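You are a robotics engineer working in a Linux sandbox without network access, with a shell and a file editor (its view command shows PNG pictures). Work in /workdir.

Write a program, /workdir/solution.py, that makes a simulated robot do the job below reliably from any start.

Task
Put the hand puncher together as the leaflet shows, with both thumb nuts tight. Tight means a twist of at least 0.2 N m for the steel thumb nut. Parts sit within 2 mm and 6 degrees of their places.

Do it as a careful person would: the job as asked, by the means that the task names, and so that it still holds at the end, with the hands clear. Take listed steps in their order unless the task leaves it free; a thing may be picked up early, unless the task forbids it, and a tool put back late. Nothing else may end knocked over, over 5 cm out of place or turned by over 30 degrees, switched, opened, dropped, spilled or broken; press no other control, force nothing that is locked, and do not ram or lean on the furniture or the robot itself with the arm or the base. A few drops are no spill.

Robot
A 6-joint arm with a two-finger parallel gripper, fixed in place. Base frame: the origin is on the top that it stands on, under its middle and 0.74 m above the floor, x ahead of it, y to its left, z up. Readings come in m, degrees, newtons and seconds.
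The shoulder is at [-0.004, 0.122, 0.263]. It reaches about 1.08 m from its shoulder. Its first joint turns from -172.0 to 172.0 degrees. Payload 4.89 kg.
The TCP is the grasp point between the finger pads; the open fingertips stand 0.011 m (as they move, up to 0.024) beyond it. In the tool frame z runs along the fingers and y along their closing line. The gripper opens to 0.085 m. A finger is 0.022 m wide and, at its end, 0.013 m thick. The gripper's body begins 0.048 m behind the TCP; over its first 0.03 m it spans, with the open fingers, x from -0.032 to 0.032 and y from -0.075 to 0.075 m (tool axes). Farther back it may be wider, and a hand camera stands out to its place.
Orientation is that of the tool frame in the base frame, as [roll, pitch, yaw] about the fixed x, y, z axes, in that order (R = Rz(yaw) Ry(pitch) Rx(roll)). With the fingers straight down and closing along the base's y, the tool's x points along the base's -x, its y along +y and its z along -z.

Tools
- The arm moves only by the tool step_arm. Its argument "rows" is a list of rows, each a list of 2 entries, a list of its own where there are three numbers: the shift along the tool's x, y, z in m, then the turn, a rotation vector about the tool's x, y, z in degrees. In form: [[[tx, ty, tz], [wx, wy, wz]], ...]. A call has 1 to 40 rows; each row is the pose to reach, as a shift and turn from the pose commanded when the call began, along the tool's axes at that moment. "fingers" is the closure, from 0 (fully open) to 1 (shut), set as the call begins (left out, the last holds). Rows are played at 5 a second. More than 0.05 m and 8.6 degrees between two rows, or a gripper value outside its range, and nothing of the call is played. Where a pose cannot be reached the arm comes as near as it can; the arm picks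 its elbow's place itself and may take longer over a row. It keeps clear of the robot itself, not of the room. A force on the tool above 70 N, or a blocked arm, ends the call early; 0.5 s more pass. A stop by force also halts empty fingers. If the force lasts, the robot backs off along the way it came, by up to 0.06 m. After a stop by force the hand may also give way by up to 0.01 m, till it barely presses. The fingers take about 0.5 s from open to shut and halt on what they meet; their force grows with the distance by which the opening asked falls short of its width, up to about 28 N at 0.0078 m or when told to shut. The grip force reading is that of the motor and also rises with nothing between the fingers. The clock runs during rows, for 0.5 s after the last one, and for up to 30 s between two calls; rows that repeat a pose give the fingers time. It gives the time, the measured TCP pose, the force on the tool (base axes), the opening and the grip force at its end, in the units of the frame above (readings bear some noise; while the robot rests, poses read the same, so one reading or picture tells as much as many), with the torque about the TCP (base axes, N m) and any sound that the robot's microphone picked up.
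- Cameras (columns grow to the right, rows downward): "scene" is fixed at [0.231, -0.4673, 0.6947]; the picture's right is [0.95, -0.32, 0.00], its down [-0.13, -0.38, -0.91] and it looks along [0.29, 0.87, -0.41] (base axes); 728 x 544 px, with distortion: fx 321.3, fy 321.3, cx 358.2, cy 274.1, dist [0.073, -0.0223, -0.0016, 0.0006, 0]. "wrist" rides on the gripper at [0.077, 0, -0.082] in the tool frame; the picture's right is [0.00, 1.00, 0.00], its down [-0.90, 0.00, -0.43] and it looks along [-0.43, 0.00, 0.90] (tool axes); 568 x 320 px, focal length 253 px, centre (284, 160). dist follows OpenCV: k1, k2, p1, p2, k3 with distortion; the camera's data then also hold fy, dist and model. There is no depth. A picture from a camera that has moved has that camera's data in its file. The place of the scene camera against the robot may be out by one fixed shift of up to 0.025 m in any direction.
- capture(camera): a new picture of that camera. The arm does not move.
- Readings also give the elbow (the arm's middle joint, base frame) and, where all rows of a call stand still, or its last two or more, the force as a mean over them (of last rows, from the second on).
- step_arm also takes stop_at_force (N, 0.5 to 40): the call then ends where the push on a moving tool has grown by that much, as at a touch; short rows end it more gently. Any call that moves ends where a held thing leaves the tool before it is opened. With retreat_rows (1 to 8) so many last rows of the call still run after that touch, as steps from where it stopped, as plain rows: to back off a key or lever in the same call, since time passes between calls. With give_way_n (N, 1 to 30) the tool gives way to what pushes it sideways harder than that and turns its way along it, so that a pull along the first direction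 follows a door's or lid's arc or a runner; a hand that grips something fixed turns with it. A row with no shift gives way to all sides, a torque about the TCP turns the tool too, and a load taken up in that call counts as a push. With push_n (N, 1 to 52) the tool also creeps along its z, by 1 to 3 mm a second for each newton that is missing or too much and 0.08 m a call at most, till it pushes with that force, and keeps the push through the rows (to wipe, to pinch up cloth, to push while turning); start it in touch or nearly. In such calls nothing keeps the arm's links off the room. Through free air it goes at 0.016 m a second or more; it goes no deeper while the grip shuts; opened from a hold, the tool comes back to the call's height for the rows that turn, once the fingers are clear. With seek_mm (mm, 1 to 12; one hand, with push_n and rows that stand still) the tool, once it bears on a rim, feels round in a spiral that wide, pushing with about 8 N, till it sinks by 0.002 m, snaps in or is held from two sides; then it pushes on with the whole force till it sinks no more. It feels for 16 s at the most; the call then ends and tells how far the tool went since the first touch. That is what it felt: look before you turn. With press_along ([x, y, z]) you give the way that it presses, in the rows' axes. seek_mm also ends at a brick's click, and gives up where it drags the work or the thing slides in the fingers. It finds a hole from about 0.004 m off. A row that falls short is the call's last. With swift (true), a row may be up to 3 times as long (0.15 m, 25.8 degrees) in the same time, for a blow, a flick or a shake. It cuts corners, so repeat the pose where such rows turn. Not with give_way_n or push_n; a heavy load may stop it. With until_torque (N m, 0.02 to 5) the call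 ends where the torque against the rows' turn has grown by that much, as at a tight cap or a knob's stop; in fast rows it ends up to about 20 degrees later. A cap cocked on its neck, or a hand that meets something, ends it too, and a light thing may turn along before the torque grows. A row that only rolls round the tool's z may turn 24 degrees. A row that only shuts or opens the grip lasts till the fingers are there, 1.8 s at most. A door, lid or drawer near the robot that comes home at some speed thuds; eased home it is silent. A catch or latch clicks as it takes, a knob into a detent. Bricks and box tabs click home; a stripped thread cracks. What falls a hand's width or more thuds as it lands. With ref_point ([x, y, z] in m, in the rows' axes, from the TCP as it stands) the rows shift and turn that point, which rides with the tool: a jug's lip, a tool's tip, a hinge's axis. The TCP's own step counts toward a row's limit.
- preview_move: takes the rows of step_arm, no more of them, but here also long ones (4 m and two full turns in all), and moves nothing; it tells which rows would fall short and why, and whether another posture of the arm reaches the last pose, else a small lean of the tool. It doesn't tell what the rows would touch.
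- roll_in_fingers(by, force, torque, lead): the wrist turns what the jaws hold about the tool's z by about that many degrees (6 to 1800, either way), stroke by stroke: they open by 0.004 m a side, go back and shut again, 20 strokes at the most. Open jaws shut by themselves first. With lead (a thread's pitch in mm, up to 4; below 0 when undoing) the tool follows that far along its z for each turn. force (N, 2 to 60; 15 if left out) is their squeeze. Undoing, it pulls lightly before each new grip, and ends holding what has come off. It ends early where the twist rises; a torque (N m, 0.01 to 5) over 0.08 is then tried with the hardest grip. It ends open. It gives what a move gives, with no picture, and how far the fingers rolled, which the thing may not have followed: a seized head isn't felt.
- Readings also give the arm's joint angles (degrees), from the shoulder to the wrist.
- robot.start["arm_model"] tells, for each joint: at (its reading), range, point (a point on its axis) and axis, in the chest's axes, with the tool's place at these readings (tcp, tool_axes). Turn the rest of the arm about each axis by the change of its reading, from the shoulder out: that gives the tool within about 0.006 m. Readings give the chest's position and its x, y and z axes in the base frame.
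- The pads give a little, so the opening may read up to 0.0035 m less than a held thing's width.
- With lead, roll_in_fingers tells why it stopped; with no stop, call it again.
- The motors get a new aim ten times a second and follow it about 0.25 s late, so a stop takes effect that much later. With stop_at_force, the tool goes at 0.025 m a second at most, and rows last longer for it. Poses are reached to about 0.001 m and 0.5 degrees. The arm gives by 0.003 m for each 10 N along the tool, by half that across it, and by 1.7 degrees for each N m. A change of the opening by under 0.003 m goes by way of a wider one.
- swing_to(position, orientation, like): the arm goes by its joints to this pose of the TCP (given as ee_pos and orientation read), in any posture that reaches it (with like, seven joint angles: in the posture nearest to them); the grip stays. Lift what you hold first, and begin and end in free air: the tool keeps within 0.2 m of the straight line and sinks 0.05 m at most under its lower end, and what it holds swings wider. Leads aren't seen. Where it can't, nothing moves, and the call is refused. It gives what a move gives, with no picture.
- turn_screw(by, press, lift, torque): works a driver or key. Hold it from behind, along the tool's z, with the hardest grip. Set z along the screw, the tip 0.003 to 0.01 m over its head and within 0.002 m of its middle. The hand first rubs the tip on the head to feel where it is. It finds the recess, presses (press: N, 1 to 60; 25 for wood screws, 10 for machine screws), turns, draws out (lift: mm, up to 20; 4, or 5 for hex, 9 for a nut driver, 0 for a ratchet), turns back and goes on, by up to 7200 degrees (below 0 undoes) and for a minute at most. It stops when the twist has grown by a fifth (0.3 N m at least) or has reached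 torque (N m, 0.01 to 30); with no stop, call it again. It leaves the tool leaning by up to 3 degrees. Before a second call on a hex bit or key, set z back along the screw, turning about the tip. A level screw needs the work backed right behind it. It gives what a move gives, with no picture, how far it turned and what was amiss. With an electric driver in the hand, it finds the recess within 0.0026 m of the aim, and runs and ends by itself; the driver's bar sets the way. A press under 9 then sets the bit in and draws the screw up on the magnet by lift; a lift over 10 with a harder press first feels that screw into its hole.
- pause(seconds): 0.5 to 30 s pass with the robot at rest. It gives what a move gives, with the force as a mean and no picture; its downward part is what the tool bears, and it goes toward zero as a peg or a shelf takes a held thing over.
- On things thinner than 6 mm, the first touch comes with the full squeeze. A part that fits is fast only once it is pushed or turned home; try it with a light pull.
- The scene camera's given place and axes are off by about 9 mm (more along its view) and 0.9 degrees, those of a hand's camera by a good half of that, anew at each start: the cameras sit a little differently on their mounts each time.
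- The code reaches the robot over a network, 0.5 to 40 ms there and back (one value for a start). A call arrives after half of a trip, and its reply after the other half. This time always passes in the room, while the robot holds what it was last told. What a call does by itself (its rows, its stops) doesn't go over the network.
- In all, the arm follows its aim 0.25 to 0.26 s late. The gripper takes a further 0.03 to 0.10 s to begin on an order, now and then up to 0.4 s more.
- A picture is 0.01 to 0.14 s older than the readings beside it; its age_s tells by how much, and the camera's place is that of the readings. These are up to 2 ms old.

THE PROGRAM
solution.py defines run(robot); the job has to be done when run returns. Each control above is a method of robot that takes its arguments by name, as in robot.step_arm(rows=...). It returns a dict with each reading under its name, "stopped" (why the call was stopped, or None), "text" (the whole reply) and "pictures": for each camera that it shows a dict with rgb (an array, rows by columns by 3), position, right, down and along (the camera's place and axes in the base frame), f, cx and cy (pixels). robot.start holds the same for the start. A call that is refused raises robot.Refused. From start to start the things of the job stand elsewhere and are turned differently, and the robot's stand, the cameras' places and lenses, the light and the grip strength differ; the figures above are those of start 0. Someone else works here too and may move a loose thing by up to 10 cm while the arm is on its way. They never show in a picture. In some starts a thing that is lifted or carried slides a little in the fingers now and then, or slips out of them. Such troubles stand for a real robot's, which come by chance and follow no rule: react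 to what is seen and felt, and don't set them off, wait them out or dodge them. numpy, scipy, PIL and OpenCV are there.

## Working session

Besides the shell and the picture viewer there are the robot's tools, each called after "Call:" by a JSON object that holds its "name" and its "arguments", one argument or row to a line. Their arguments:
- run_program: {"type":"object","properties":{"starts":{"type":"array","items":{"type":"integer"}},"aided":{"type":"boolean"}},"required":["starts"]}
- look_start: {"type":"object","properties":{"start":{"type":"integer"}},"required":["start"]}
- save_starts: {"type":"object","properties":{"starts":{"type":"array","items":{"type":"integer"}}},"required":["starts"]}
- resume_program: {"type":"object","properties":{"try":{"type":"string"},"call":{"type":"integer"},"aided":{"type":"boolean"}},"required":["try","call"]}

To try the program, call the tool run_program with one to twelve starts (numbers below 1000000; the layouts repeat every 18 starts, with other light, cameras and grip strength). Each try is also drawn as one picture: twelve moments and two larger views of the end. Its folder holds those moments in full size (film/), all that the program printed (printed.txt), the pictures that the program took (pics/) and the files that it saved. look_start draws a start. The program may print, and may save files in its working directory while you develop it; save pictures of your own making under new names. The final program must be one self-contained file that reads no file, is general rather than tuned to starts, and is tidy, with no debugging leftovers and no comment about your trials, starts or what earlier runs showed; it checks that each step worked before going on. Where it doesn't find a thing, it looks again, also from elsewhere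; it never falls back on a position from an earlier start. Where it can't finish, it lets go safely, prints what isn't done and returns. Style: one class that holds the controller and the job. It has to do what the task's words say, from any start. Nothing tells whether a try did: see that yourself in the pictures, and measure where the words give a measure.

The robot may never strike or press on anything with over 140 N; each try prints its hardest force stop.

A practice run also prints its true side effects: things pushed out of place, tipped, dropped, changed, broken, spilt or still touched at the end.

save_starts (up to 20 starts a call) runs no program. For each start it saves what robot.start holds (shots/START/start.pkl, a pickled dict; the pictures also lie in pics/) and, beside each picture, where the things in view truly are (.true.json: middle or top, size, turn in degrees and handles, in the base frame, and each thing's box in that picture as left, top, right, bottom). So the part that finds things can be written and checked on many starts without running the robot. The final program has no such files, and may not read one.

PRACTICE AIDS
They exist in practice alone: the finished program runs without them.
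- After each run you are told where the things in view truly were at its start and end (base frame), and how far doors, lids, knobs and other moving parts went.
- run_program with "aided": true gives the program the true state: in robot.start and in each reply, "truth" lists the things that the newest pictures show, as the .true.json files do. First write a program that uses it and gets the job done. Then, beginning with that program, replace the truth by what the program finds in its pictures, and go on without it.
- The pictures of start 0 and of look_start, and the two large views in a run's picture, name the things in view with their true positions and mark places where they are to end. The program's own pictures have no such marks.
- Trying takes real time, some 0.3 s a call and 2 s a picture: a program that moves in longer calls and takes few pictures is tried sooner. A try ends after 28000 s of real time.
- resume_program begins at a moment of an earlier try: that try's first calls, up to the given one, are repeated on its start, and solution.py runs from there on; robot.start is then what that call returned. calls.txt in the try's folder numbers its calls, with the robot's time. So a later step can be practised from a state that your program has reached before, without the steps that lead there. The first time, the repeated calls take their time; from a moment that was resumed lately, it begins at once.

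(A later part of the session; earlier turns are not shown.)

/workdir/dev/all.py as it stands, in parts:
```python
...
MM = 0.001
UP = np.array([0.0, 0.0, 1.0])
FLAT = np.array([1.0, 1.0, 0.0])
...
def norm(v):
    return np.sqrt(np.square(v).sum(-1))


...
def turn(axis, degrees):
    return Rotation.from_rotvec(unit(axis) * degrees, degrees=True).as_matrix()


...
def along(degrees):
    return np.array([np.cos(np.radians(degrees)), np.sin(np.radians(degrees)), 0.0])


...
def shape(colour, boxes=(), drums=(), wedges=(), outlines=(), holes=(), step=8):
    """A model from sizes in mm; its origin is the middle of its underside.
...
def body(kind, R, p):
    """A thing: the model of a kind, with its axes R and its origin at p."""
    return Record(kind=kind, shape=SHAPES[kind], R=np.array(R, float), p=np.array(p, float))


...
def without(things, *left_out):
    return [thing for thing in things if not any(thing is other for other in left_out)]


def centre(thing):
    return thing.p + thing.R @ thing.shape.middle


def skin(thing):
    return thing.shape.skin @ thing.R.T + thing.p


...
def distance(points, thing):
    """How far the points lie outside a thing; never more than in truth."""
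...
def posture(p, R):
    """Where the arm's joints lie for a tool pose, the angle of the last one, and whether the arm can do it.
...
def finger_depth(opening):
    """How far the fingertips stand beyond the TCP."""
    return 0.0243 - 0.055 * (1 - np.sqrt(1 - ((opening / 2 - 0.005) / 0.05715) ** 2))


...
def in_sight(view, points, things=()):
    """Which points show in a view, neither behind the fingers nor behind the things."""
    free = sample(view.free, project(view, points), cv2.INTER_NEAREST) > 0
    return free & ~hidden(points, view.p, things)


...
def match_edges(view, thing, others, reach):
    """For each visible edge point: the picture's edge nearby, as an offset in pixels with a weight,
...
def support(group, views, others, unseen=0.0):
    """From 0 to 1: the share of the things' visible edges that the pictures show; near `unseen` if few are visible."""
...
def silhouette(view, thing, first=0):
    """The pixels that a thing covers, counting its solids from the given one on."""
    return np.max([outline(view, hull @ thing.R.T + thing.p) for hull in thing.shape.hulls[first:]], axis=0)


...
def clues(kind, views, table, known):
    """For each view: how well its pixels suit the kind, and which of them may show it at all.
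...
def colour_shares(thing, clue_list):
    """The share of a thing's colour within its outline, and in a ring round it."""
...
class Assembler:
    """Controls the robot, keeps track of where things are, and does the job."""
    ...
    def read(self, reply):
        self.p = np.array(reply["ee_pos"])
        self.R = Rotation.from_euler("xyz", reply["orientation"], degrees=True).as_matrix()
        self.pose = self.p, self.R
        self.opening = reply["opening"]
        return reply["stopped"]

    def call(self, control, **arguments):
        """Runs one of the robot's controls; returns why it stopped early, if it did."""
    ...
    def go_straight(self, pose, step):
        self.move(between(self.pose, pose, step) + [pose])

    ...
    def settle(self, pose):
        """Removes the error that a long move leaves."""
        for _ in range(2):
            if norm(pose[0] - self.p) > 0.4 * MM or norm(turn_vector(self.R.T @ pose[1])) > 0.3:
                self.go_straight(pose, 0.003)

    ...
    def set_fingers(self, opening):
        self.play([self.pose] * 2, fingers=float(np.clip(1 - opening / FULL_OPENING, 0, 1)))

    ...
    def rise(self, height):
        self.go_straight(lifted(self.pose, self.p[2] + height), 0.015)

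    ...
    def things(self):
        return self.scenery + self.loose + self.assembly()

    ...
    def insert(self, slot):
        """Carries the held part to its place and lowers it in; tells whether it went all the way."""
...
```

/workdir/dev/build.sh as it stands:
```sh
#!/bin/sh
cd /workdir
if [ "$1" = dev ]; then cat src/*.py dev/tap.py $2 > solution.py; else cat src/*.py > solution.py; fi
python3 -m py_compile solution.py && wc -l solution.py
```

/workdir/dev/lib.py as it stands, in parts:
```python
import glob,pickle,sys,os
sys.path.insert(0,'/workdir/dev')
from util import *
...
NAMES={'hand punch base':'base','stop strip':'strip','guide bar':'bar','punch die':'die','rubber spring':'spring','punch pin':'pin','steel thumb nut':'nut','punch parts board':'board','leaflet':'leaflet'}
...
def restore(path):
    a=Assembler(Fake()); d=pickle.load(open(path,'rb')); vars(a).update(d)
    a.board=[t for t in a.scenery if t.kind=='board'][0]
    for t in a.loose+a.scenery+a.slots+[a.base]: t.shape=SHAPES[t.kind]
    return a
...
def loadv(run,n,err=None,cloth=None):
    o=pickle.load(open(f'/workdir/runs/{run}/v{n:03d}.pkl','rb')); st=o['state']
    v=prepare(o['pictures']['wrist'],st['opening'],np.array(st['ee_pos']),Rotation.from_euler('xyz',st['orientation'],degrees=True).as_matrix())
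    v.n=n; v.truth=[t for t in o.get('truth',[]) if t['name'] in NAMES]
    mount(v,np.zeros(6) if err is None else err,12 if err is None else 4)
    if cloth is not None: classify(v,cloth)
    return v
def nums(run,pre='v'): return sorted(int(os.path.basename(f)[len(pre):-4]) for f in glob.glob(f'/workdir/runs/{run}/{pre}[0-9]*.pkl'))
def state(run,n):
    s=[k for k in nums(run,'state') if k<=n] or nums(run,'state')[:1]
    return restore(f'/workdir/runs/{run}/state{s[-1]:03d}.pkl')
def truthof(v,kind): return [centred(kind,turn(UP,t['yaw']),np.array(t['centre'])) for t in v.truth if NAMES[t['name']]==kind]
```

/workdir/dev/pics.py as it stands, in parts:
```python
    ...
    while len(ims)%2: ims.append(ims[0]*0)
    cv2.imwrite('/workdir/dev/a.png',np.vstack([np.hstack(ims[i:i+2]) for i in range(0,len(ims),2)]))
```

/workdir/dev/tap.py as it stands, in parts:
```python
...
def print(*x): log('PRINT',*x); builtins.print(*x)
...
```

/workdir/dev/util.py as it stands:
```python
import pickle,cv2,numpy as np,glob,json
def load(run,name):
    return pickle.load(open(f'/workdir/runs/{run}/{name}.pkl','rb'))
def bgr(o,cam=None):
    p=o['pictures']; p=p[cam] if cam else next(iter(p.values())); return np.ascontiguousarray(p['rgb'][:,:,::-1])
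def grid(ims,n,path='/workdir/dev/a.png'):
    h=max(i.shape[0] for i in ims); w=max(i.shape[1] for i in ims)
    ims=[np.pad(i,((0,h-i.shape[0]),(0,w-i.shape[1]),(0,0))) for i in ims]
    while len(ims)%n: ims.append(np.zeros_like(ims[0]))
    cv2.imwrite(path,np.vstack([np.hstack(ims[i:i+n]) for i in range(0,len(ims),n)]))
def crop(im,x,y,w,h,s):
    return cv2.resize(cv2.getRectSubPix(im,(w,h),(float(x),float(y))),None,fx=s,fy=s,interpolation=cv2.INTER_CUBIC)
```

```bash
cd /workdir && sed -n '1,40p' runs/044_start168/log.txt | cut -c1-330; sed -n '55,80p' runs/044_start168/calls.txt; sed -n '74,80p' runs/044_start168/log.txt | cut -c1-250; echo; grep -n -B22 -A25 "did not come tight" runs/044_start1091/log.txt | grep -v "locate_base\|route" | cut -c1-150
```

```text
#9 13s overview base t0/0 d[1.8 -1.1 -0.1] y-0.4, board 0.80 t0/0 d[1.6 0.1 -0.5] y0.2, leaflet 0.86 t0/0 d[2.6 -0.8 -0.5] y0.1 cpu1
#17 31s calibrate_camera [ 0.22 -0.15 -3.75] [ 0.08 -0.09  0.  ] base t0/0 d[0.1 -0.4 -0.1] y-0.5 cpu0
#31 49s survey board 0.78 t0/0 d[0.6 0.0 -0.5] y0.0, leaflet 0.85 t0/0 d[1.9 -2.7 -0.5] y0.2, strip 0.90 t0/0 d[-0.0 -0.1 -0.5] y0.1, bar 0.82 t0/0 d[0.9 -0.9 0.0] y0.1, spring 0.90 t0/0 d[1.2 -0.5 0.0], spring 0.88 t0/0 d[0.8 0.3 0.0], die 0.82 t0/0 d[-0.1 -1.8 -0.5], nut 0.77 t0/0 d[1.2 0.1 -0.6], pin 0.76 t0/0 d[1.1 -0.2 0.3]
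#35 75s inspect die 0.87 t0/0 d[0.3 -1.1 -0.5] r0.92 cpu1
#35 75s choose_grasp direct True lean 0 slant 0 open 36 cost 0.02 cpu0
#41 86s see_held [ 0.47 -0.03 -0.95] [-0.   -2.03 -0.  ] model: die t0/0 d[0.8 -1.0 -0.5] open 21.7 cpu0
#41 86s pick support 0.68 open 21.7 cpu0
#41 86s     route 2 7 18 18 13 14 11 11 11 11 11 29 35
#44 98s see_held [ 0.1  -0.01 -0.68] [-0.01  5.17  0.  ] model: die t0/0 d[0.2 -0.6 -0.2] open 21.7 cpu0
#44 98s locate_base support 0.99 base t0/0 d[0.1 -0.4 -0.1] y-0.4 cpu0
#48 109s     step_arm seek stopped in row 2: it sank and bears again, or is held from two sides;   [0.3 0.2 0.5]
#49 110s lower_into True [-0.24 -1.66 -0.68] cpu0
#56 119s locate_base support 0.96 base t0/0 d[0.2 -0.2 -0.1] y-0.5 cpu0
#56 119s seated ok | support 0.86 colour 0.76 die t0/0 d[0.6 0.1 -0.0] off [-0.18 -0.55  0.04] cpu0
#60 125s inspect die 0.86 t0/0 d[0.1 -0.3 -0.5] r1.11 cpu1
#60 125s choose_grasp direct False lean 39 slant 39 open 36 cost 1.59 cpu1
#68 139s see_held [-2.1  -0.05  1.29] [-0.01 -0.33 -0.01] model: die t0/0 d[-0.2 -0.4 -0.5] open 21.7 cpu0
#68 139s pick support 0.70 open 21.7 cpu0
#68 139s     route 2 9 20 20 20 20 20 20 26 25 42 35 20 11 11 10
#69 150s     SOUND ['heard: thud, thud']
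#73 157s set_down at [669.76 -60.41   0.04] tilt 0 low 0.8 cpu3
#78 167s inspect die 0.83 t0/0 d[0.1 -0.5 -0.5] r0.67 cpu1
#78 167s choose_grasp direct True lean 0 slant 0 open 36 cost 0.03 cpu0
#84 177s see_held [ 0.27 -0.01 -1.43] [ 0.   -1.23  0.  ] model: die t0/0 d[-0.3 0.0 -0.5] open 21.6 cpu0
#84 177s pick support 0.71 open 21.6 cpu0
#84 177s     route 2 7 11 11 12 11 29 35
#87 185s see_held [-1.04 -0.05  1.36] [ 0.   -0.71  0.  ] model: die t0/0 d[-0.4 -0.2 0.2] open 21.6 cpu0
#87 185s locate_base support 0.92 base t0/0 d[-0.2 -0.4 -0.1] y-0.2 cpu0
#90 192s lower_into True [-0.14 -0.56 -0.43] cpu0
#97 201s locate_base support 0.94 base t0/0 d[-0.0 -0.5 -0.1] y-0.5 cpu0
#97 201s seated ok | support 0.88 colour 0.59 die t0/0 d[-0.3 0.1 -0.9] off [-0.36 -0.24 -0.82] cpu0
#103 214s PRINT Setback: the strip is not where it was.
#112 228s overview base t0/0 d[-0.1 -0.7 -0.1] y-0.3, board 0.79 t0/0 d[0.2 -0.2 -0.5] y0.1, leaflet 0.83 t0/0 d[0.7 -2.7 -0.5] y0.1 cpu1
#116 235s locate_base support 0.96 base t0/0 d[0.1 -0.6 -0.1] y-0.5 cpu0
#116 235s seated None | support 0.14 colour 0.01 !!strip t0/0 d[-289.2 -138.7 7.7] y-73.9 off [ 0.39 -0.52 -0.79] cpu0
#120 240s locate_base support 0.92 base t0/0 d[0.0 -0.5 -0.1] y-0.6 cpu0
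#120 240s seated ok | support 0.87 colour 0.77 die t0/0 d[-0.0 0.1 -0.3] off [-0.18 -0.21 -0.2 ] cpu0
#124 246s locate_base support 0.94 base t0/0 d[0.4 -0.6 -0.1] y-0.5 cpu0
#124 246s seated ok | support 0.86 colour 0.47 die t0/0 d[0.7 0.1 -0.5] off [-0.15 -0.16 -0.37] cpu0
#153 284s survey board 0.80 t0/0 d[0.2 -0.1 -0.5] y-0.1, leaflet 0.81 t0/0 d[0.8 -2.8 -0.5] y0.2, strip 0.86 t0/0 d[0.9 -0.6 -0.5] y-0.3, bar 0.86 t0/0 d[0.5 -0.8 0.0] y-0.1, spring 0.92 t0/0 d[0.4 -0.1 -0.0], spring 0.86 t0/0 d[0.2 -0.4 0.0], nut 0.79 t0/0 d[1.0 -0.1 -0.6], pin 0.78 t0/0 d[-0.7 -0.8 0.3], nut 0.70 t0/0 d[1.0 0.
55 119.1 s step_arm
56 119.2 s capture
57 123.3 s step_arm
58 123.3 s capture
59 125.4 s step_arm
60 125.5 s capture
61 128.2 s step_arm
62 131.5 s step_arm
63 133.1 s step_arm
64 134.6 s step_arm
65 137.5 s step_arm
66 137.5 s capture
67 138.7 s step_arm
68 138.7 s capture
69 150.1 s step_arm
70 152.2 s step_arm
71 154.2 s step_arm
72 155.3 s step_arm
73 157.3 s step_arm
74 158.6 s step_arm
75 163.2 s step_arm
76 163.2 s capture
77 167.3 s step_arm
78 167.4 s capture
79 169.6 s step_arm
80 173.2 s step_arm
#241 624s locate_base support 0.89 base t0/0 d[1.3 -1.2 -0.1] y0.3 cpu0
#241 624s seated ok | support 0.73 colour 0.94 nut t1/0 d[0.4 -1.1 0.4] off [-0.55  0.33  0.08] cpu0
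#245 634s inspect nut 0.58 t4/0 d[1.3 1.0 0.2] r0.87 cpu3
#245 634s choose_grasp None cpu8
#249 651s PRINT Setback: the pin is not where it was.
#259 670s overview base t0/0 d[0.4 -0.3 -0.1] y0.1, board 0.86 t0/0 d[0.4 -1.4 -0.5] y-0.1, leaflet 0.83 t0/0 d[1.0 -2.5 -0.5] y0.1 cpu1
#263 677s locate_base support 0.92 base t0/0 d[0.9 -0.7 -0.1] y0.0 cpu0

82-#238 616s inspect nut 0.70 t0/0 d[0.6 -0.5 -0.6] r0.69 cpu1
83-#238 616s choose_grasp direct True lean 0 slant 0 open 41 cost 0.09 cpu0
84-#244 626s see_held [-0.47  0.05 -0.05] [ 0.01  1.1  -0.  ] model: nut t0/1 d[0.6 -0.4 -0.6] open 26.4 cpu0
85-#244 626s pick support 0.53 open 26.4 cpu0
87-#247 635s see_held [-0.83  0.   -0.13] [ 0.01  1.32 -0.  ] model: nut t0/1 d[0.1 -0.8 -0.8] open 26.4 cpu0
89-#251 645s     step_arm seek None  [-1.   0.7  3.7]
90-#252 646s lower_into True [-0.18  0.06  6.2 ] cpu0
91-#253 715s     roll_in_fingers  None 1100.0 [1.  0.5 0.8]
92-#254 790s     roll_in_fingers  the twist at the wrist rose to the torque asked for 969.0 [-0.2 -0.1  0.9]
94-#260 798s seated ok | support 0.77 colour 0.95 nut t1/0 d[0.6 0.1 1.1] off [ 0.23 -0.77  0.65] cpu0
96-#264 802s seated ok | support 0.83 colour 0.94 nut t2/0 d[-0.2 0.3 2.3] off [-0.57 -0.36  2.93] cpu0
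97-#270 829s     roll_in_fingers  the twist at the wrist rose to the torque asked for 141.0 [ 1.   0.1 -0.5]
98-#271 844s     roll_in_fingers  None 90.0 [-0.4 -0.6  0.6]
99-#272 858s     roll_in_fingers  None 90.0 [ 0.4 -0.2 -0.5]
100-#273 893s     roll_in_fingers  None 90.0 [-0.1 -0.3 -0.9]
101-#274 914s     roll_in_fingers  None 90.0 [ 0.4  1.1 -0.7]
103-#280 921s seated ok | support 0.71 colour 0.88 nut t2/0 d[-0.7 0.3 0.8] off [-0.11  0.17  0.46] cpu0
104:#280 921s PRINT Setback: a nut did not come tight.
105-#289 936s overview base t0/0 d[0.4 -0.4 -0.0] y-0.8, board 0.89 t0/0 d[-0.1 0.9 -0.5] y0.0, leaflet 0.86 t0/0 d[-0.0 -2.3 -0.5] y-0.1 cpu1
107-#293 943s seated None | support 0.32 colour 0.00 !!spring t0/0 d[-154.4 201.3 41.1] off [ 0.15 -0.24 -0.96] cpu0
109-#297 948s seated None | support 0.50 colour 0.00 !!spring t0/0 d[-119.0 141.9 42.4] off [ 0.87 -1.11  0.33] cpu0
111-#301 953s seated ok | support 0.83 colour 0.96 nut t2/0 d[0.6 -0.9 0.6] off [ 0.45 -0.92  0.12] cpu0
113-#305 958s seated ok | support 0.79 colour 0.90 nut t2/0 d[0.8 -0.3 0.1] off [ 0.22 -0.33 -0.24] cpu0
114-#333 992s survey board 0.93 t0/0 d[0.4 0.8 -0.5] y-0.0, leaflet 0.83 t0/0 d[0.2 -2.6 -0.5] y-0.1, spring 0.88 t0/0 d[0.9 0.9 0.0], spring 0.84 t0/
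116-#337 1011s seated ok | support 0.80 colour 0.92 nut t3/0 d[-0.3 1.2 2.2] off [-0.87 -0.03  1.92] cpu0
117-#343 1031s     roll_in_fingers  the twist at the wrist rose to the torque asked for 1.0 [ 0.4 -0.1  0.6]
118-#344 1040s     roll_in_fingers  None 90.0 [-0.3  0.2  0.8]
119-#345 1049s     roll_in_fingers  None 90.0 [ 1.9  0.  -0.3]
120-#346 1079s     roll_in_fingers  None 90.0 [-0.3  0.9  0.3]
121-#347 1090s     roll_in_fingers  the twist at the wrist rose to the torque asked for 1.0 [0.3 1.1 0.2]
123-#353 1098s seated ok | support 0.75 colour 0.89 nut t3/0 d[-0.4 0.4 1.3] off [-0.36  0.15  0.97] cpu0
125-#357 1104s seated ok | support 0.79 colour 0.88 nut t1/0 d[-0.5 -0.6 1.1] off [-0.03 -0.71  0.64] cpu0
126-#363 1126s     roll_in_fingers  the twist at the wrist rose to the torque asked for 12.0 [-0.3  0.1 -0.5]
127-#364 1135s     roll_in_fingers  None 90.0 [-0.2  0.  -0.4]
128-#365 1152s     roll_in_fingers  the twist at the wrist rose to the torque asked for 2.0 [-0.3 -0.1 -0.1]
```

```bash
cd /workdir && cat > /tmp/t.py <<'E'
import sys; sys.path.insert(0,'/workdir/dev')
from lib import *
ims=[]
run='044_start168'
ns=[n for n in nums(run) if 55<n<80]; print(ns)
for k in ns[-8:]:
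    v=loadv(run,k); print(run,k,v.tool_p,[(t['name'][-5:],np.round(t['centre'],3)) for t in v.truth if NAMES[t['name']] in('die','pin','strip','spring')])
    im=np.ascontiguousarray(v.rgb[:,:,::-1]); cv2.putText(im,str(k),(4,16),0,.5,(0,255,255),1); ims.append(im)
if len(ims)%2: ims.append(ims[0]*0)
cv2.imwrite('/workdir/dev/a.png',np.vstack([np.hstack(ims[i:i+2]) for i in range(0,len(ims),2)]))
E
python3 /tmp/t.py
```

```text
[56, 58, 60, 66, 68, 76, 78]
044_start168 56 [ 0.56  -0.107  0.089] [('strip', array([0.953, 0.035, 0.016])), ('h die', array([ 0.516, -0.047,  0.02 ])), ('pring', array([0.724, 0.054, 0.01 ])), ('h pin', array([0.7  , 0.105, 0.024])), ('h die', array([1.101, 0.108, 0.009])), ('pring', array([0.61 , 0.088, 0.01 ])), ('h pin', array([ 0.768, -0.117,  0.024]))]
044_start168 58 [1.043 0.072 0.085] [('strip', array([0.961, 0.097, 0.016])), ('h die', array([ 0.516, -0.047,  0.02 ])), ('pring', array([0.724, 0.054, 0.01 ])), ('h pin', array([0.7  , 0.105, 0.024])), ('h die', array([1.101, 0.108, 0.009])), ('pring', array([0.61 , 0.088, 0.01 ])), ('h pin', array([ 0.768, -0.117,  0.024]))]
044_start168 60 [1.014 0.166 0.127] [('strip', array([0.961, 0.097, 0.016])), ('h die', array([ 0.516, -0.047,  0.02 ])), ('pring', array([0.724, 0.054, 0.01 ])), ('h pin', array([0.7  , 0.105, 0.024])), ('h die', array([1.101, 0.108, 0.009])), ('pring', array([0.61 , 0.088, 0.01 ])), ('h pin', array([ 0.768, -0.117,  0.024]))]
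044_start168 66 [1.093 0.106 0.027] [('strip', array([0.961, 0.097, 0.016])), ('h die', array([ 0.516, -0.047,  0.02 ])), ('pring', array([0.724, 0.054, 0.01 ])), ('h pin', array([0.7  , 0.105, 0.024])), ('h die', array([1.101, 0.108, 0.009])), ('pring', array([0.61 , 0.088, 0.01 ])), ('h pin', array([ 0.768, -0.117,  0.024]))]
044_start168 68 [1.093 0.106 0.027] [('strip', array([0.961, 0.097, 0.016])), ('h die', array([ 0.516, -0.047,  0.02 ])), ('pring', array([0.724, 0.054, 0.01 ])), ('h pin', array([0.7  , 0.105, 0.024])), ('h die', array([1.101, 0.109, 0.009])), ('pring', array([0.61 , 0.088, 0.01 ])), ('h pin', array([ 0.768, -0.117,  0.024]))]
044_start168 76 [ 0.654 -0.061  0.079] [('strip', array([0.765, 0.106, 0.016])), ('h die', array([ 0.516, -0.047,  0.02 ])), ('pring', array([0.675, 0.053, 0.01 ])), ('h pin', array([ 0.737,  0.243, -0.716])), ('h die', array([ 0.67 , -0.06 ,  0.009])), ('pring', array([0.61 , 0.088, 0.01 ])), ('h pin', array([ 0.768, -0.117,  0.024]))]
044_start168 78 [ 0.67  -0.076  0.077] [('strip', array([0.765, 0.106, 0.016])), ('h die', array([ 0.516, -0.047,  0.02 ])), ('pring', array([0.675, 0.053, 0.01 ])), ('h pin', array([ 0.737,  0.243, -0.716])), ('h die', array([ 0.67 , -0.06 ,  0.009])), ('pring', array([0.61 , 0.088, 0.01 ])), ('h pin', array([ 0.768, -0.117,  0.024]))]
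```

View /workdir/dev/a.png

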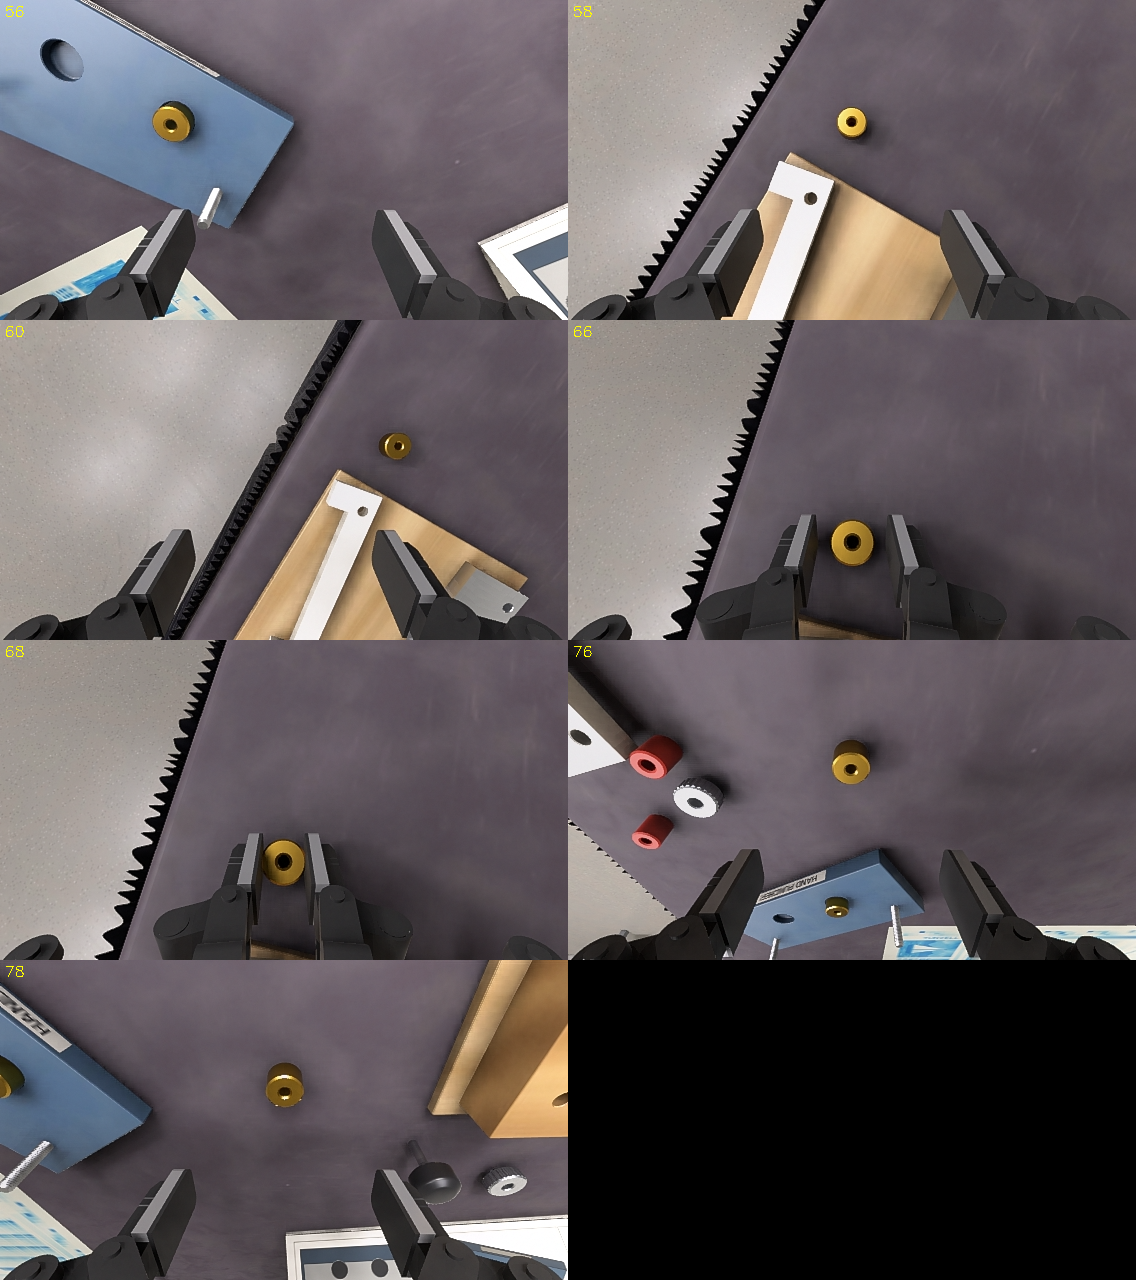

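```bash
cd /workdir && cat > dev/t70.py <<'E'
import sys; sys.path.insert(0,'/workdir/dev')
from lib import *
import re
from multiprocessing import Pool
def measure(part,views,others):
    out=[]
    pts,ws=[],[]
    for v in views:
        if not in_sight(v,skin(part)).any(): continue
        p,o,w,_=match_edges(v,part,others,3)
        pts.append(p); ws.append(w)
    if not pts: return None
    pts=np.vstack(pts); ws=np.concatenate(ws)
    if len(ws)<5: return None
    bins=np.zeros(len(ws),int) if part.shape.round else np.int32(((pts-part.p)@part.R[:,0]+.095)/.0381).clip(0,4)
    n=np.bincount(bins); s=np.bincount(bins,ws)
    seeing=[v for v in views if in_sight(v,skin(part)).any()]
    inner,ring=colour_shares(part,clues(part.kind,seeing,None,others))
    area=sum((silhouette(v,part)*v.free).sum() for v in seeing)
    return dict(n=n,s=s,inner=inner,ring=ring,area=area,sup=support([part],seeing,others),dist=min(norm(v.p-part.p) for v in seeing))
def work(run):
    rng=np.random.default_rng(1); res=[]
    log=open(f'/workdir/runs/{run}/log.txt').read(); caps=nums(run)
    for m in re.finditer(r'#(\d+) \d+s inspect (!!)?(\w+)',log):
        n=int(m[1]); a=restore(f'/workdir/runs/{run}/state{n:03d}.pkl')
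        ks=[k for k in caps if k<=n][-(3 if m[3] in('bar','strip') else 2):]
        views=[loadv(run,k,a.mount_error,a.cloth) for k in ks]
        for part in a.loose[:-1]:
            others=without(a.things(),part)
            T=[t for v in views for t in truthof(v,part.kind)]
            err=min([norm(centre(t)-centre(part)) for t in T],default=9)
            r=measure(part,views,others)
            if r: res.append(dict(r,run=run,call=n,kind=part.kind,err=err,fake=False,score=getattr(part,'score',0)))
            q=body(part.kind,part.R,part.p+.06*along(rng.uniform(0,360)))
            if all(distance(skin(q),o).min()>-.001 for o in others if o.kind not in('board','clutter')):
                r=measure(q,views,others)
                if r: res.append(dict(r,run=run,call=n,kind=part.kind,err=.06,fake=True,score=1))
    return res
if __name__=='__main__':
    runs=[os.path.basename(r) for p in('034','039','044') for r in sorted(glob.glob(f'/workdir/runs/{p}_start*')) if os.path.exists(r+'/log.txt')]
    with Pool(2) as P: R=sum(P.map(work,runs),[])
    pickle.dump(R,open('/tmp/t70.pkl','wb')); print(len(R))
E
time OMP_NUM_THREADS=1 python3 dev/t70.py
cat > /tmp/t.py <<'E'
import pickle,numpy as np
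R=pickle.load(open('/tmp/t70.pkl','rb'))
for r in R: r['m']=((r['s']+8)/(r['n']+8)).min()
for k in('die','spring','nut','pin','strip','bar'):
    for name,sel in (('true',lambda r:not r['fake'] and r['err']<.005),('fake',lambda r:r['fake'])):
        x=[r for r in R if r['kind']==k and sel(r)]
        print(k,name,len(x),'m',np.percentile([r['m'] for r in x],[0,1,5,25,50,75,90]).round(2),'inner',np.percentile([r['inner'] for r in x if r['area']>100],[0,1,5,25,50,75,90]).round(2))
for r in R:
    if not r['fake'] and r['err']>=.005: print(r['run'],r['call'],r['kind'],'err %.3f m %.2f inner %.2f area %d score %.2f d %.2f'%(r['err'],r['m'],r['inner'],r['area'],r['score'],r['dist']),r['n'])
E
python3 /tmp/t.py | head -70
```

```text
1713
die true 18 m [0.54 0.56 0.65 0.72 0.77 0.81 0.84] inner [0.   0.03 0.17 0.65 0.74 0.79 0.87]
die fake 17 m [0.09 0.09 0.09 0.16 0.26 0.44 0.49] inner [0. 0. 0. 0. 0. 0. 0.]
spring true 253 m [0.29 0.58 0.67 0.74 0.79 0.83 0.86] inner [0.01 0.18 0.4  0.7  0.79 0.91 0.94]
spring fake 233 m [0.07 0.07 0.08 0.13 0.19 0.31 0.44] inner [0. 0. 0. 0. 0. 0. 0.]
nut true 179 m [0.41 0.44 0.51 0.59 0.65 0.71 0.75] inner [0.   0.19 0.31 0.56 0.68 0.77 0.84]
nut fake 156 m [0.06 0.08 0.1  0.15 0.2  0.33 0.47] inner [0.   0.   0.   0.   0.   0.03 0.18]
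pin true 293 m [0.32 0.41 0.53 0.64 0.69 0.74 0.8 ] inner [0.   0.   0.11 0.39 0.6  0.74 0.85]
pin fake 288 m [0.06 0.07 0.08 0.14 0.21 0.32 0.49] inner [0.   0.   0.   0.   0.01 0.06 0.26]
strip true 58 m [0.29 0.3  0.48 0.75 0.85 0.9  0.94] inner [0.26 0.26 0.37 0.59 0.75 0.84 0.89]
strip fake 41 m [0.1  0.1  0.11 0.2  0.27 0.39 0.55] inner [0.   0.   0.   0.01 0.14 0.38 0.55]
bar true 103 m [0.41 0.51 0.62 0.72 0.77 0.83 0.87] inner [0.09 0.09 0.32 0.62 0.77 0.89 0.93]
bar fake 60 m [0.12 0.12 0.15 0.19 0.25 0.35 0.5 ] inner [0.   0.   0.04 0.13 0.27 0.63 0.81]
034_start144 34 pin err 0.012 m 0.66 inner 0.00 area 101 score 0.63 d 0.38 [8]
034_start144 59 pin err 0.012 m 0.16 inner 0.01 area 4762 score 0.63 d 0.20 [83]
034_start144 106 pin err 0.012 m 0.38 inner 0.07 area 2398 score 0.63 d 0.24 [94]
034_start144 137 pin err 0.012 m 0.45 inner 0.11 area 235 score 0.63 d 0.35 [18]
034_start144 280 pin err 0.012 m 0.54 inner 0.02 area 108 score 0.63 d 0.39 [15]
044_start167 132 pin err 0.069 m 0.18 inner 0.03 area 602 score 0.66 d 0.26 [44]
044_start167 158 pin err 0.069 m 0.12 inner 0.03 area 6270 score 0.66 d 0.18 [147]
044_start167 186 pin err 0.069 m 0.20 inner 0.00 area 2088 score 0.66 d 0.22 [55]
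044_start167 247 pin err 0.069 m 0.13 inner 0.05 area 8431 score 0.66 d 0.13 [105]
044_start168 60 strip err 0.063 m 0.18 inner 0.00 area 5589 score 0.90 d 0.22 [42  6  8]
044_start168 78 spring err 0.050 m 0.31 inner 0.00 area 2635 score 0.90 d 0.18 [43]
044_start168 189 pin err 0.086 m 0.14 inner 0.00 area 2060 score 0.60 d 0.20 [132]
044_start168 216 pin err 0.086 m 0.61 inner 0.02 area 133 score 0.60 d 0.39 [13]
044_start168 245 pin err 0.086 m 0.20 inner 0.02 area 5120 score 0.60 d 0.16 [126]
real	0m28.651s
user	0m48.849s
sys	0m0.772s
```

```bash
cd /workdir && cat > /tmp/t.py <<'E'
import glob,re,os
for p in('028','029','031','034','039','044'):
  for r in sorted(glob.glob(f'/workdir/runs/{p}_start*/log.txt')):
    L=open(r).read().split('\n'); out=[]; cur=None; last=''
    for i,l in enumerate(L):
        if 'roll_in_fingers' in l:
            if cur is None: cur=[last]
            m=re.search(r' (-?[\d.]+) \[',l); cur.append(('T' if 'asked' in l else 'n')+m[1][:-2])
        elif cur is not None and 'SOUND' not in l:
            if not cur[0].startswith('L'): out.append(' '.join(cur))
            cur=None
        if 'lower_into' in l: last='L'
        m=re.search(r'seated ok.*nut t\d+/\d+ d\[(.*?)\] off \[(.*?)\]',l)
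        if m: last='z%.1f'%float(m[2].split()[2])
    print(r.split('/')[-2],' | '.join(out))
E
python3 /tmp/t.py; grep -n "wrist_torque\|twist" -r runs/044_start1091/printed.txt | head -3
```

```text
028_start104 z0.1 T1 T1 | z0.3 T1 T2
028_start105 z-0.4 T2 n90 T2 | z0.1 T18 n90 n90 T2
028_start106 z-0.9 T2 n90 n90 T1 | z0.3 T23 n90 T2
028_start107 z0.3 T0 T22 | z0.1 T2 n90 T1
028_start108 z1.1 T0 T1 | z0.1 T1 T1
028_start109 z0.2 T2 T1 | z-0.7 T2 T1
028_start110 z0.2 T20 T1 | z-0.0 T2 T2
028_start111 z1.6 T63 T21 | z1.5 T2 T2
028_start112 z0.8 T2 T1 | z1.9 T149 n90 T1
028_start113 z-0.3 T32 T2 | z0.8 T2 T2
028_start114 z-0.2 T0 T17 | z-0.8 T1 T11
028_start115 z0.4 T21 T1 | z-0.4 T2 T2
029_start116 z-0.8 T2 T2 | z3.0 T1 T1
029_start117 z1.3 T2 T2 | z0.5 T136 T2
029_start118 z0.1 T2 n90 n90 T70 | z0.9 T12 n90 n90 n90 T46
029_start119 z-0.1 T17 T1 | z-0.4 T1 T2
029_start120 z-1.4 T1 T1 | z0.9 T1 T2
029_start121 z1.5 T2 T2 | z1.0 T63 T2
029_start122 z-0.2 T0 T2 | z0.2 T1 T1
029_start123 z0.2 T2 T2 | z0.2 T22 n90 T2
029_start124 z2.1 T1 T1 | z0.8 T2 T2
029_start125 z-0.0 T2 T2 | z-0.6 T21 n90 T2
029_start126 z2.6 T320 T2 | z-0.2 T11 T1
029_start127 z0.9 T2 T1 | z1.8 T181 n90 T1
031_start128 z0.7 T163 T2 | z0.7 T1 T2
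031_start129 z-0.1 T2 T2 | z-0.2 T2 n90 T53
031_start130 z0.6 T1 T2 | z1.3 T2 T2
031_start131 z-0.1 T1 T2 | z-0.1 T1 T1
031_start132 z0.5 T1 T1 | z0.1 T22 T1
031_start133 z-0.8 T2 T2 | z-0.6 T1 T12
031_start134 z0.3 T2 T2 | z-0.3 T2 T2
031_start135 
031_start136 z-0.8 T2 T17 | z-0.4 T22 T1
031_start137 
031_start138 z-1.5 T0 T1 | z-1.1 T2 T1
031_start139 z-0.3 T115 T1 | z1.2 T18 n90 T2
034_start140 z-0.3 T1 T2 | z0.1 T2 T2
034_start141 z-0.9 T2 T2 | z-1.2 T2 T2
034_start142 z1.9 T2 T2 | z-0.2 T2 T2
034_start143 z0.2 T2 T2 | z-0.3 T1 n90 T17
034_start144 z-0.2 T31 T22 | z-0.1 T1 T2
034_start145 z-0.4 T2 T1 | z-0.3 T16 T2
034_start146 z0.8 T0 T1 | z0.1 T1 T1
034_start147 z0.9 T2 T2 | z0.3 T2 T1
034_start148 z0.5 T22 n90 T1 | z0.4 T2 n90 T1
034_start149 z-0.5 T48 T1 | z-0.5 T2 T1
034_start150 z0.6 T1 T11 | z-0.4 T2 T1
034_start151 z-0.5 T42 n90 n90 n90 T21 | z0.9 T2 n90 n90 T35
039_start164 z-0.3 T2 T2 | z-0.5 T2 T1
039_start166 z-0.3 T22 n90 n90 T22 | z1.2 T21 n90 n90 T1
039_start170 z1.0 T2 T1 | z0.7 T2 T2
039_start172 
039_start173 z1.1 T296 n90 T2 | z0.5 T17 n90 T62
039_start176 z-0.2 T2 T1 | z1.8 T1 T21
044_start1054 z-0.3 T2 T1 | z1.3 T2 T2
044_start1091 z2.9 T141 n90 n90 n90 n90 | z1.9 T1 n90 n90 n90 T1 | z0.6 T12 n90 T2
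044_start165 z-0.1 T1 T2 | z1.1 T22 T2
044_start167 z-0.0 T47 n90 T1 | z1.1 T37 T2
044_start168 z-0.1 T22 n90 T60 | z-0.1 T22 n90 T2
044_start169 z0.0 T2 T2 | z0.5 T2 T1
044_start172 z0.6 T2 T2 | z0.7 T0 T1
044_start174 z2.0 T2 T1 | z1.2 T2 T2
044_start175 z0.5 T0 n90 T0 | z1.7 T0 T1
```

```bash
cd /workdir && sed -n '262,276p' runs/044_start1091/calls.txt; ls dev | head -120 | tr '\n' ' '; cat dev/lab8.py | head -60
```

```text
262 800.1 s capture
263 802.2 s step_arm
264 802.2 s capture
265 803.9 s step_arm
266 806.2 s step_arm
267 808.6 s step_arm
268 810.1 s step_arm
269 811.6 s step_arm
270 828.7 s roll_in_fingers
271 843.7 s roll_in_fingers
272 857.5 s roll_in_fingers
273 892.6 s roll_in_fingers
274 913.6 s roll_in_fingers
275 915.5 s step_arm
276 916.9 s step_arm
a.png all.py b.png base.py blob144.py build.sh c.png c_028_start108.png c_029_start120.png c_029_start121.png c_031_start135.png cal.pkl cal17.npy drop.py ed.py exp1.py found0.pkl found1.pkl found10.pkl found11.pkl found14.pkl found16.pkl found2.pkl found3.pkl found4.pkl found5.pkl found7.pkl found9.pkl g.pkl kin.py lab.py lab2.py lab3.py lab4.py lab5.py lab6.py lab7.py lab8.py lay.py leaf0.png leaf1.png lib.py meas.py nr.pkl o1.txt o2.txt pics.py sc0.png sc1.png sc2.png sol_028.py sol_035.py src_028 src_034 st0.pkl st1.pkl st10.pkl st11.pkl st14.pkl st16.pkl st2.pkl st3.pkl st4.pkl st5.pkl st7.pkl st9.pkl sum.py t1.py t10.py t11.py t11a.py t12.py t13.py t14.py t14b.py t15.py t16.py t17.py t18.py t19.py t2.py t20.py t21.py t22.py t23.py t24.py t25.py t26.py t27.py t28.py t29.py t3.py t30.py t31.py t32.py t33.py t34.py t35.py t36.py t37.py t38.py t39.py t4.py t40.py t41.py t42.py t43.py t44.py t45.py t46.py t47.py t48.py t49.py t5.py t50.py t51.py t52.py t53.py t54.py t55.py 
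import base64
def restore(self,blob):
    vars(self).update(pickle.loads(base64.b64decode(blob)))
    self.board=[t for t in self.scenery if t.kind=='board'][0]
    for t in self.loose+self.scenery+self.slots+[self.base]: t.shape=SHAPES[t.kind]
def nutinfo(self):
    self.look(); c=[t for t in TAP.truth if NAMES[t['name']]=='nut']; t=min(c,key=lambda t:norm(np.array(t['centre'])-self.p))
    return 'nut %s t%d y%d'%((np.array(t['centre'])-carried(self.held,*self.pose).p)*1000,t['tilt'],t['yaw'])
def F(): return np.array(TAP.state['ft_force']),np.array(TAP.state['wrist_torque'])
def labrun(self):
    restore(self,BLOB); slot=self.slots[4]
    part=self.inspect(min((p for p in self.loose if p.kind=='nut'),key=lambda p:norm(p.p-self.base.p)))
    grasp,_=self.choose_grasp(part,slot); self.pick(part,grasp)
    for off,deg,push in TRIALS:
        goal=self.in_place(slot)
        poses=[holding(self.held,body('nut',turn(UP,y)@goal.R,goal.p)) for y in range(0,360,20)]
        pose=min(poses,key=lambda q:abs(posture(*q).roll+100))
        self.travel(shifted(pose,(slot.depth+.016)*UP)); self.feel(pose[0]+(slot.depth+LONGEST_SLIDE)*UP,5,.004)
        view=self.look(); self.locate_base([view],self.fitted(),carried(self.held,*self.pose))
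        goal=self.in_place(slot); goal.R=pose[1]@self.held.R; end=shifted(holding(self.held,goal),np.array([*off,0])*MM)
        self.settle(shifted(end,(slot.depth+LONGEST_SLIDE)*UP)); self.feel(end[0]-.003*UP,4,MM)
        log('TRIAL',off,deg,push,'short',(self.p-end[0])*1000,*F(),nutinfo(self))
        axis=(self.held.p*[1,1,0]).tolist()
        st=self.call('step_arm',rows=[[[0,0,0],[0,0,a]] for a in spread(0,deg,8)[1:].tolist()],push_n=push,ref_point=axis)
        log('   turned',st,(self.p-end[0])*1000,*F(),nutinfo(self))
        z=self.p[2]
        st=self.call('step_arm',rows=[[[0,0,-a*MM],[0,0,0]] for a in (1,2,3,3,3)])
        log('   pulled',st,'rose %.2f'%((self.p[2]-z)*1000),*F(),TAP.state.get('mean force'),nutinfo(self))
        if abs(F()[0][2])>2:
            self.call('step_arm',rows=[[[0,0,.0015],[0,0,0]]]*2)
            st=self.call('step_arm',rows=[[[0,0,-a/360*THREAD_PITCH],[0,0,-a]] for a in spread(0,min(deg+60,179),8)[1:].tolist()],ref_point=axis)
            if deg+60>179: self.call('step_arm',rows=[[[0,0,-a/360*THREAD_PITCH],[0,0,-a]] for a in spread(0,50,8)[1:].tolist()],ref_point=axis)
        left=self.feel(self.p+.015*UP,8,.002); log('   lifted',left,nutinfo(self))
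        if left>.005: return
Assembler.run=labrun
TRIALS=[((0,0),170,4),((3,0),170,4),((0,1.5),170,4),((0,-2),170,4),((-1,0),90,4),((0,4),170,4),((1,1),170,6),((0,0),45,4),((-2.5,0),170,4)]
```

```bash
cd /workdir && cat > dev/lab9.py <<'E'
def nutinfo(self):
    self.robot.capture(camera='wrist'); c=[t for t in TAP.truth if NAMES[t['name']]=='nut']; t=min(c,key=lambda t:norm(np.array(t['centre'])-self.p))
    b=[t['yaw'] for t in TAP.truth if NAMES[t['name']] in('base','bar')]
    return t,'nut %s y%s base %s'%((np.array(t['centre'])-self.p)@self.R*1000,t['yaw'],b)
def tz(): return TAP.state['wrist_torque'][2]
def meantz(self,n=6):
    v=[]
    for _ in range(n): self.call('pause',seconds=.5); v.append(tz())
    return v
def labrun(self):
    log(TAP.state['text']); t,s=nutinfo(self); log(s,self.p,posture(*self.pose).roll)
    log('bias',meantz(self,10)); log(TAP.state['text'])
    home=self.pose; axis=np.array(t['centre']); op=self.opening
    for dz,dx,dy,yaw in TRIALS:
        self.set_fingers(op)
        R=turn(UP,yaw)@home[1]; pose=(np.r_[axis[:2],home[0][2]+dz*MM]+R@np.array([dx,dy,0])*MM,R)
        self.go_straight(pose,.003); self.settle(pose); self.set_fingers(0); self.set_fingers(0)
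        ref=((axis-self.p)@self.R*FLAT).tolist(); v=[]
        for k in range(8):
            self.call('step_arm',rows=[[[0,0,0],[0,0,a]] for a in (2,4)],ref_point=ref)
            v.append(tz()+np.cross(self.p-axis,TAP.state['ft_force'])[2])
        log('TRIAL',dz,dx,dy,yaw,'tips %.1f'%((self.p[2]-finger_depth(self.opening)-.045)*1000),np.round(v,3).tolist(),TAP.state['ft_force'],TAP.state['opening'],TAP.state['grip_force'],nutinfo(self)[1])
    self.set_fingers(op); self.rise(.045)
Assembler.run=labrun
TRIALS=[(0,0,0,0),(0,0,0,0),(0,0,0,0),(0,0,0,0),(0,0,0,0),(0,0,0,0),(0,0,0,0),(0,0,0,7),(0,0,0,15),(-2,0,0,0),(-4,0,0,0),(3,0,0,0),(-2,5,0,0),(-2,-5,0,0),(-2,0,1.5,0),(-2,1.5,0,0),(-2,0,0,0)]
E
dev/build.sh dev dev/lab9.py
```

```text
1967 solution.py
```

Call:
{"name": "resume_program", "arguments": {
  "try": "044_start1091",
  "call": 269,
  "aided": true
}}

```text
start 1091: the program ran to its end; ended at 993 s after 268 calls; force stops 1, the hardest at 70 N; side effects: none; picture: runs/045_start1091/film.png
truly, at the start (base frame, m): hand punch base middle [0.425, -0.266, 0.027], turned 121.0 degrees; stop strip middle [0.753, -0.563, 0.016], turned -51.0 degrees; guide bar middle [0.685, -0.63, 0.016], turned 135.0 degrees; punch die middle [0.699, -0.442, 0.018], turned -55.0 degrees; rubber spring middle [0.566, -0.612, 0.01], turned -134.0 degrees; punch pin middle [0.625, -0.676, 0.024], turned -115.0 degrees; punch die middle [0.518, -0.524, 0.012], turned -135.0 degrees; rubber spring middle [0.575, -0.43, 0.01], turned -11.0 degrees; punch pin middle [0.465, -0.458, 0.024], turned -105.0 degrees; steel thumb nut middle [0.902, -0.601, 0.008], turned -96.0 degrees; plate cleaner flip lid middle [0.112, -0.676, 0.254], turned to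 125.0 degrees (shut 0.0, open 140.0); plate cleaner cap middle [0.127, -0.651, 0.231], turned 150.0 degrees; plate cleaner bottle middle [0.127, -0.651, 0.119], turned 150.0 degrees; large printing plate middle [0.013, -0.376, 0.0], turned 135.0 degrees
truly, at the end (base frame, m): hand punch base middle [0.425, -0.266, 0.027], turned 121.0 degrees; stop strip middle [0.414, -0.273, 0.025], turned 121.0 degrees; guide bar middle [0.422, -0.268, 0.038], turned 121.0 degrees; punch die middle [0.42, -0.229, 0.02], turned -49.0 degrees; rubber spring middle [0.566, -0.612, 0.01], turned -134.0 degrees; punch pin middle [0.625, -0.676, 0.024], turned -115.0 degrees; punch die middle [0.455, -0.287, 0.02], turned -127.0 degrees; rubber spring middle [0.575, -0.43, 0.01], turned -11.0 degrees; punch pin middle [0.465, -0.458, 0.024], turned -105.0 degrees; steel thumb nut middle [0.446, -0.344, 0.053], turned -169.0 degrees; steel thumb nut middle [0.606, -0.331, 0.008], turned -110.0 degrees; punch parts board middle [0.707, -0.551, 0.021], turned 135.0 degrees
truly, parts that move: plate cleaner flip lid turns from 0 (shut) to 140 (open) degrees: 125 at the start, 125 to 125 on the way, 125 at the end
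```

```bash
cd /workdir && d=$(ls -dt runs/*/ | head -1); echo $d; cut -c1-260 $d/log.txt
```

```text
runs/045_start1091/
#0 682s time_s: 682.2
ee_pos: [0.3469, -0.6186, 0.107]
orientation: [178.7, 0.8, 104.6]
ft_force: [0.4, 0.6, -0.4]
wrist_torque: [-0.01, 0.0, -0.03]
opening: 0.0405
grip_force: 0.1
joint angles: [-76.9, 38.1, 0.0, 91.5, 130.3, 88.7, -1.5]
elbow: [0.1288, -0.2529, 0.6001]
joints allow a turn about the tool's z of: [170.0, -170.0]
chest position: [0.0, -0.0002, 0.2631]
chest axes: [[1.0, 0.0, 0.0], [0.0, 1.0, 0.0], [0.0, 0.0, 1.0]]
stops so far: 1, the hardest at 70 N
#1 682s nut [214.36 320.97 103.32] y-110.0 base [121.0, 121.0] [ 0.35 -0.62  0.11] -1.5304186093311918
#2 683s     pause  None  [0.5 0.2 0.1]
#3 684s     pause  None  [-0.6 -0.9  0. ]
#4 685s     pause  None  [-0.5  0.   0.3]
#5 686s     pause  None  [-0.1  0.1 -0.9]
#6 687s     pause  None  [ 0.5 -0.9 -0.9]
#7 688s     pause  None  [ 0.8 -1.   0. ]
#8 689s     pause  None  [ 0.   0.2 -0.4]
#9 690s     pause  None  [-0.4  0.8 -0.6]
#10 691s     pause  None  [0.1 0.9 0. ]
#11 692s     pause  None  [-0.2  0.5 -0.7]
#11 692s bias [-0.01, 0.01, -0.01, 0.01, 0.03, 0.0, 0.0, -0.01, 0.01, -0.02]
#11 692s time_s: 692.4
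ee_pos: [0.3469, -0.6186, 0.107]
orientation: [178.7, 0.8, 104.6]
ft_force: [-0.2, 0.5, -0.7]
mean force: [-0.04, 0.12, 0.04]
wrist_torque: [0.02, -0.03, -0.02]
opening: 0.0405
grip_force: 0.0
joint angles: [-76.9, 38.1, 0.0, 91.5, 130.3, 88.7, -1.5]
elbow: [0.1288, -0.2529, 0.6001]
chest position: [0.0, -0.0002, 0.2631]
chest axes: [[1.0, 0.0, 0.0], [0.0, 1.0, 0.0], [0.0, 0.0, 1.0]]
stops so far: 1, the hardest at 70 N
#29 735s TRIAL 0 0 0 0 tips 37.7 [0.029, -0.01, -0.02, -0.01, 0.06, -0.02, -0.01, 0.031] [-0.1, -0.8, 0.1] 0.0001 16.3 nut [ 0.98 -1.83 98.78] y-110.0 base [121.0, 121.0]
#42 748s TRIAL 0 0 0 0 tips 37.8 [-0.03, 0.021, 0.02, -0.01, -0.02, -0.011, 0.01, -0.011] [-0.7, 0.0, 0.0] 0.0 18.1 nut [ 1.43 -2.18 98.87] y-110.0 base [121.0, 121.0]
#57 764s TRIAL 0 0 0 0 tips 38.0 [-0.001, -0.02, 0.07, 0.02, -0.021, 0.02, 0.01, -0.0] [-0.3, -0.1, -0.4] 0.0 18.2 nut [ 1.32 -2.21 99.08] y-110.0 base [121.0, 121.0]
#72 780s TRIAL 0 0 0 0 tips 37.8 [0.0, 0.03, -0.01, 0.0, -0.029, 0.021, 0.01, 0.03] [0.2, 0.6, 0.0] 0.0001 17.6 nut [ 1.36 -2.22 98.87] y-110.0 base [121.0, 121.0]
#87 796s TRIAL 0 0 0 0 tips 37.7 [0.02, 0.03, -0.01, -0.02, -0.011, -0.001, 0.021, -0.012] [0.8, 1.3, -0.6] 0.0 17.9 nut [ 1.13 -1.62 98.8 ] y-110.0 base [121.0, 121.0]
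#102 813s TRIAL 0 0 0 0 tips 37.5 [-0.03, -0.0, -0.02, -0.01, 0.02, -0.009, 0.01, 0.01] [0.0, 0.2, 0.5] 0.0001 18.0 nut [ 0.81 -2.51 98.57] y-110.0 base [121.0, 121.0]
#117 829s TRIAL 0 0 0 0 tips 38.2 [0.01, 0.01, 0.02, -0.02, 0.03, 0.001, 0.03, -0.0] [-0.1, 0.7, -0.2] 0.0002 18.2 nut [ 1.71 -2.43 99.26] y-110.0 base [121.0, 121.0]
#131 844s TRIAL 0 0 0 7 tips 37.2 [0.05, 0.02, 0.02, -0.01, -0.0, 0.01, -0.011, 0.03] [-0.5, -0.4, -0.7] 0.0 18.0 nut [ 1.62 -2.22 98.28] y-110.0 base [121.0, 121.0]
#146 860s TRIAL 0 0 0 15 tips 37.4 [-0.01, 0.0, 0.02, 0.01, -0.03, -0.02, 0.01, -0.05] [-0.1, 0.5, -0.5] 0.0 18.0 nut [ 0.65 -2.68 98.46] y-110.0 base [121.0, 121.0]
#161 876s TRIAL -2 0 0 0 tips 36.8 [0.01, -0.02, 0.01, 0.01, 0.01, -0.02, 0.03, 0.03] [0.2, 0.3, 0.3] 0.0 17.8 nut [ 1.31 -1.74 97.89] y-110.0 base [121.0, 121.0]
#176 892s TRIAL -4 0 0 0 tips 33.6 [-0.01, -0.029, 0.0, 0.009, -0.019, 0.04, 0.02, -0.039] [1.0, 0.5, 0.9] 0.0 18.1 nut [ 0.55 -2.88 94.66] y-110.0 base [121.0, 121.0]
#191 908s TRIAL 3 0 0 0 tips 40.6 [0.03, -0.0, 0.001, 0.0, -0.01, -0.01, 0.001, -0.0] [0.1, 0.2, 0.5] 0.0001 17.7 nut [  1.88  -1.72 101.68] y-110.0 base [121.0, 121.0]
#206 925s TRIAL -2 5 0 0 tips 35.8 [-0.019, -0.009, 0.028, -0.0, 0.003, 0.007, 0.005, -0.001] [0.4, 0.6, 0.6] 0.0 18.0 nut [-3.71 -2.33 96.9 ] y-110.0 base [121.0, 121.0]
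#221 941s TRIAL -2 -5 0 0 tips 36.6 [0.007, -0.007, -0.008, -0.032, -0.006, -0.006, -0.021, 0.01] [0.0, 0.0, -0.6] 0.0 17.8 nut [ 7.15 -2.22 97.64] y-110.0 base [121.0, 121.0]
#236 957s TRIAL -2 0 1.5 0 tips 36.3 [0.01, -0.009, 0.021, 0.01, 0.0, -0.029, -0.0, 0.0] [0.0, 0.2, -0.4] 0.0 18.0 nut [ 1.41 -3.9  97.33] y-110.0 base [121.0, 121.0]
#251 973s TRIAL -2 1.5 0 0 tips 36.7 [-0.001, -0.009, 0.031, -0.0, 0.011, -0.0, -0.02, 0.001] [-0.8, 0.1, -0.2] 0.0002 18.2 nut [-0.23 -1.1  97.8 ] y-110.0 base [121.0, 121.0]
#266 989s TRIAL -2 0 0 0 tips 35.6 [-0.0, 0.02, 0.03, -0.02, 0.019, -0.01, -0.01, 0.05] [-0.3, 0.0, -0.5] 0.0 18.5 nut [ 1.01 -2.32 96.67] y-110.0 base [121.0, 121.0]
```

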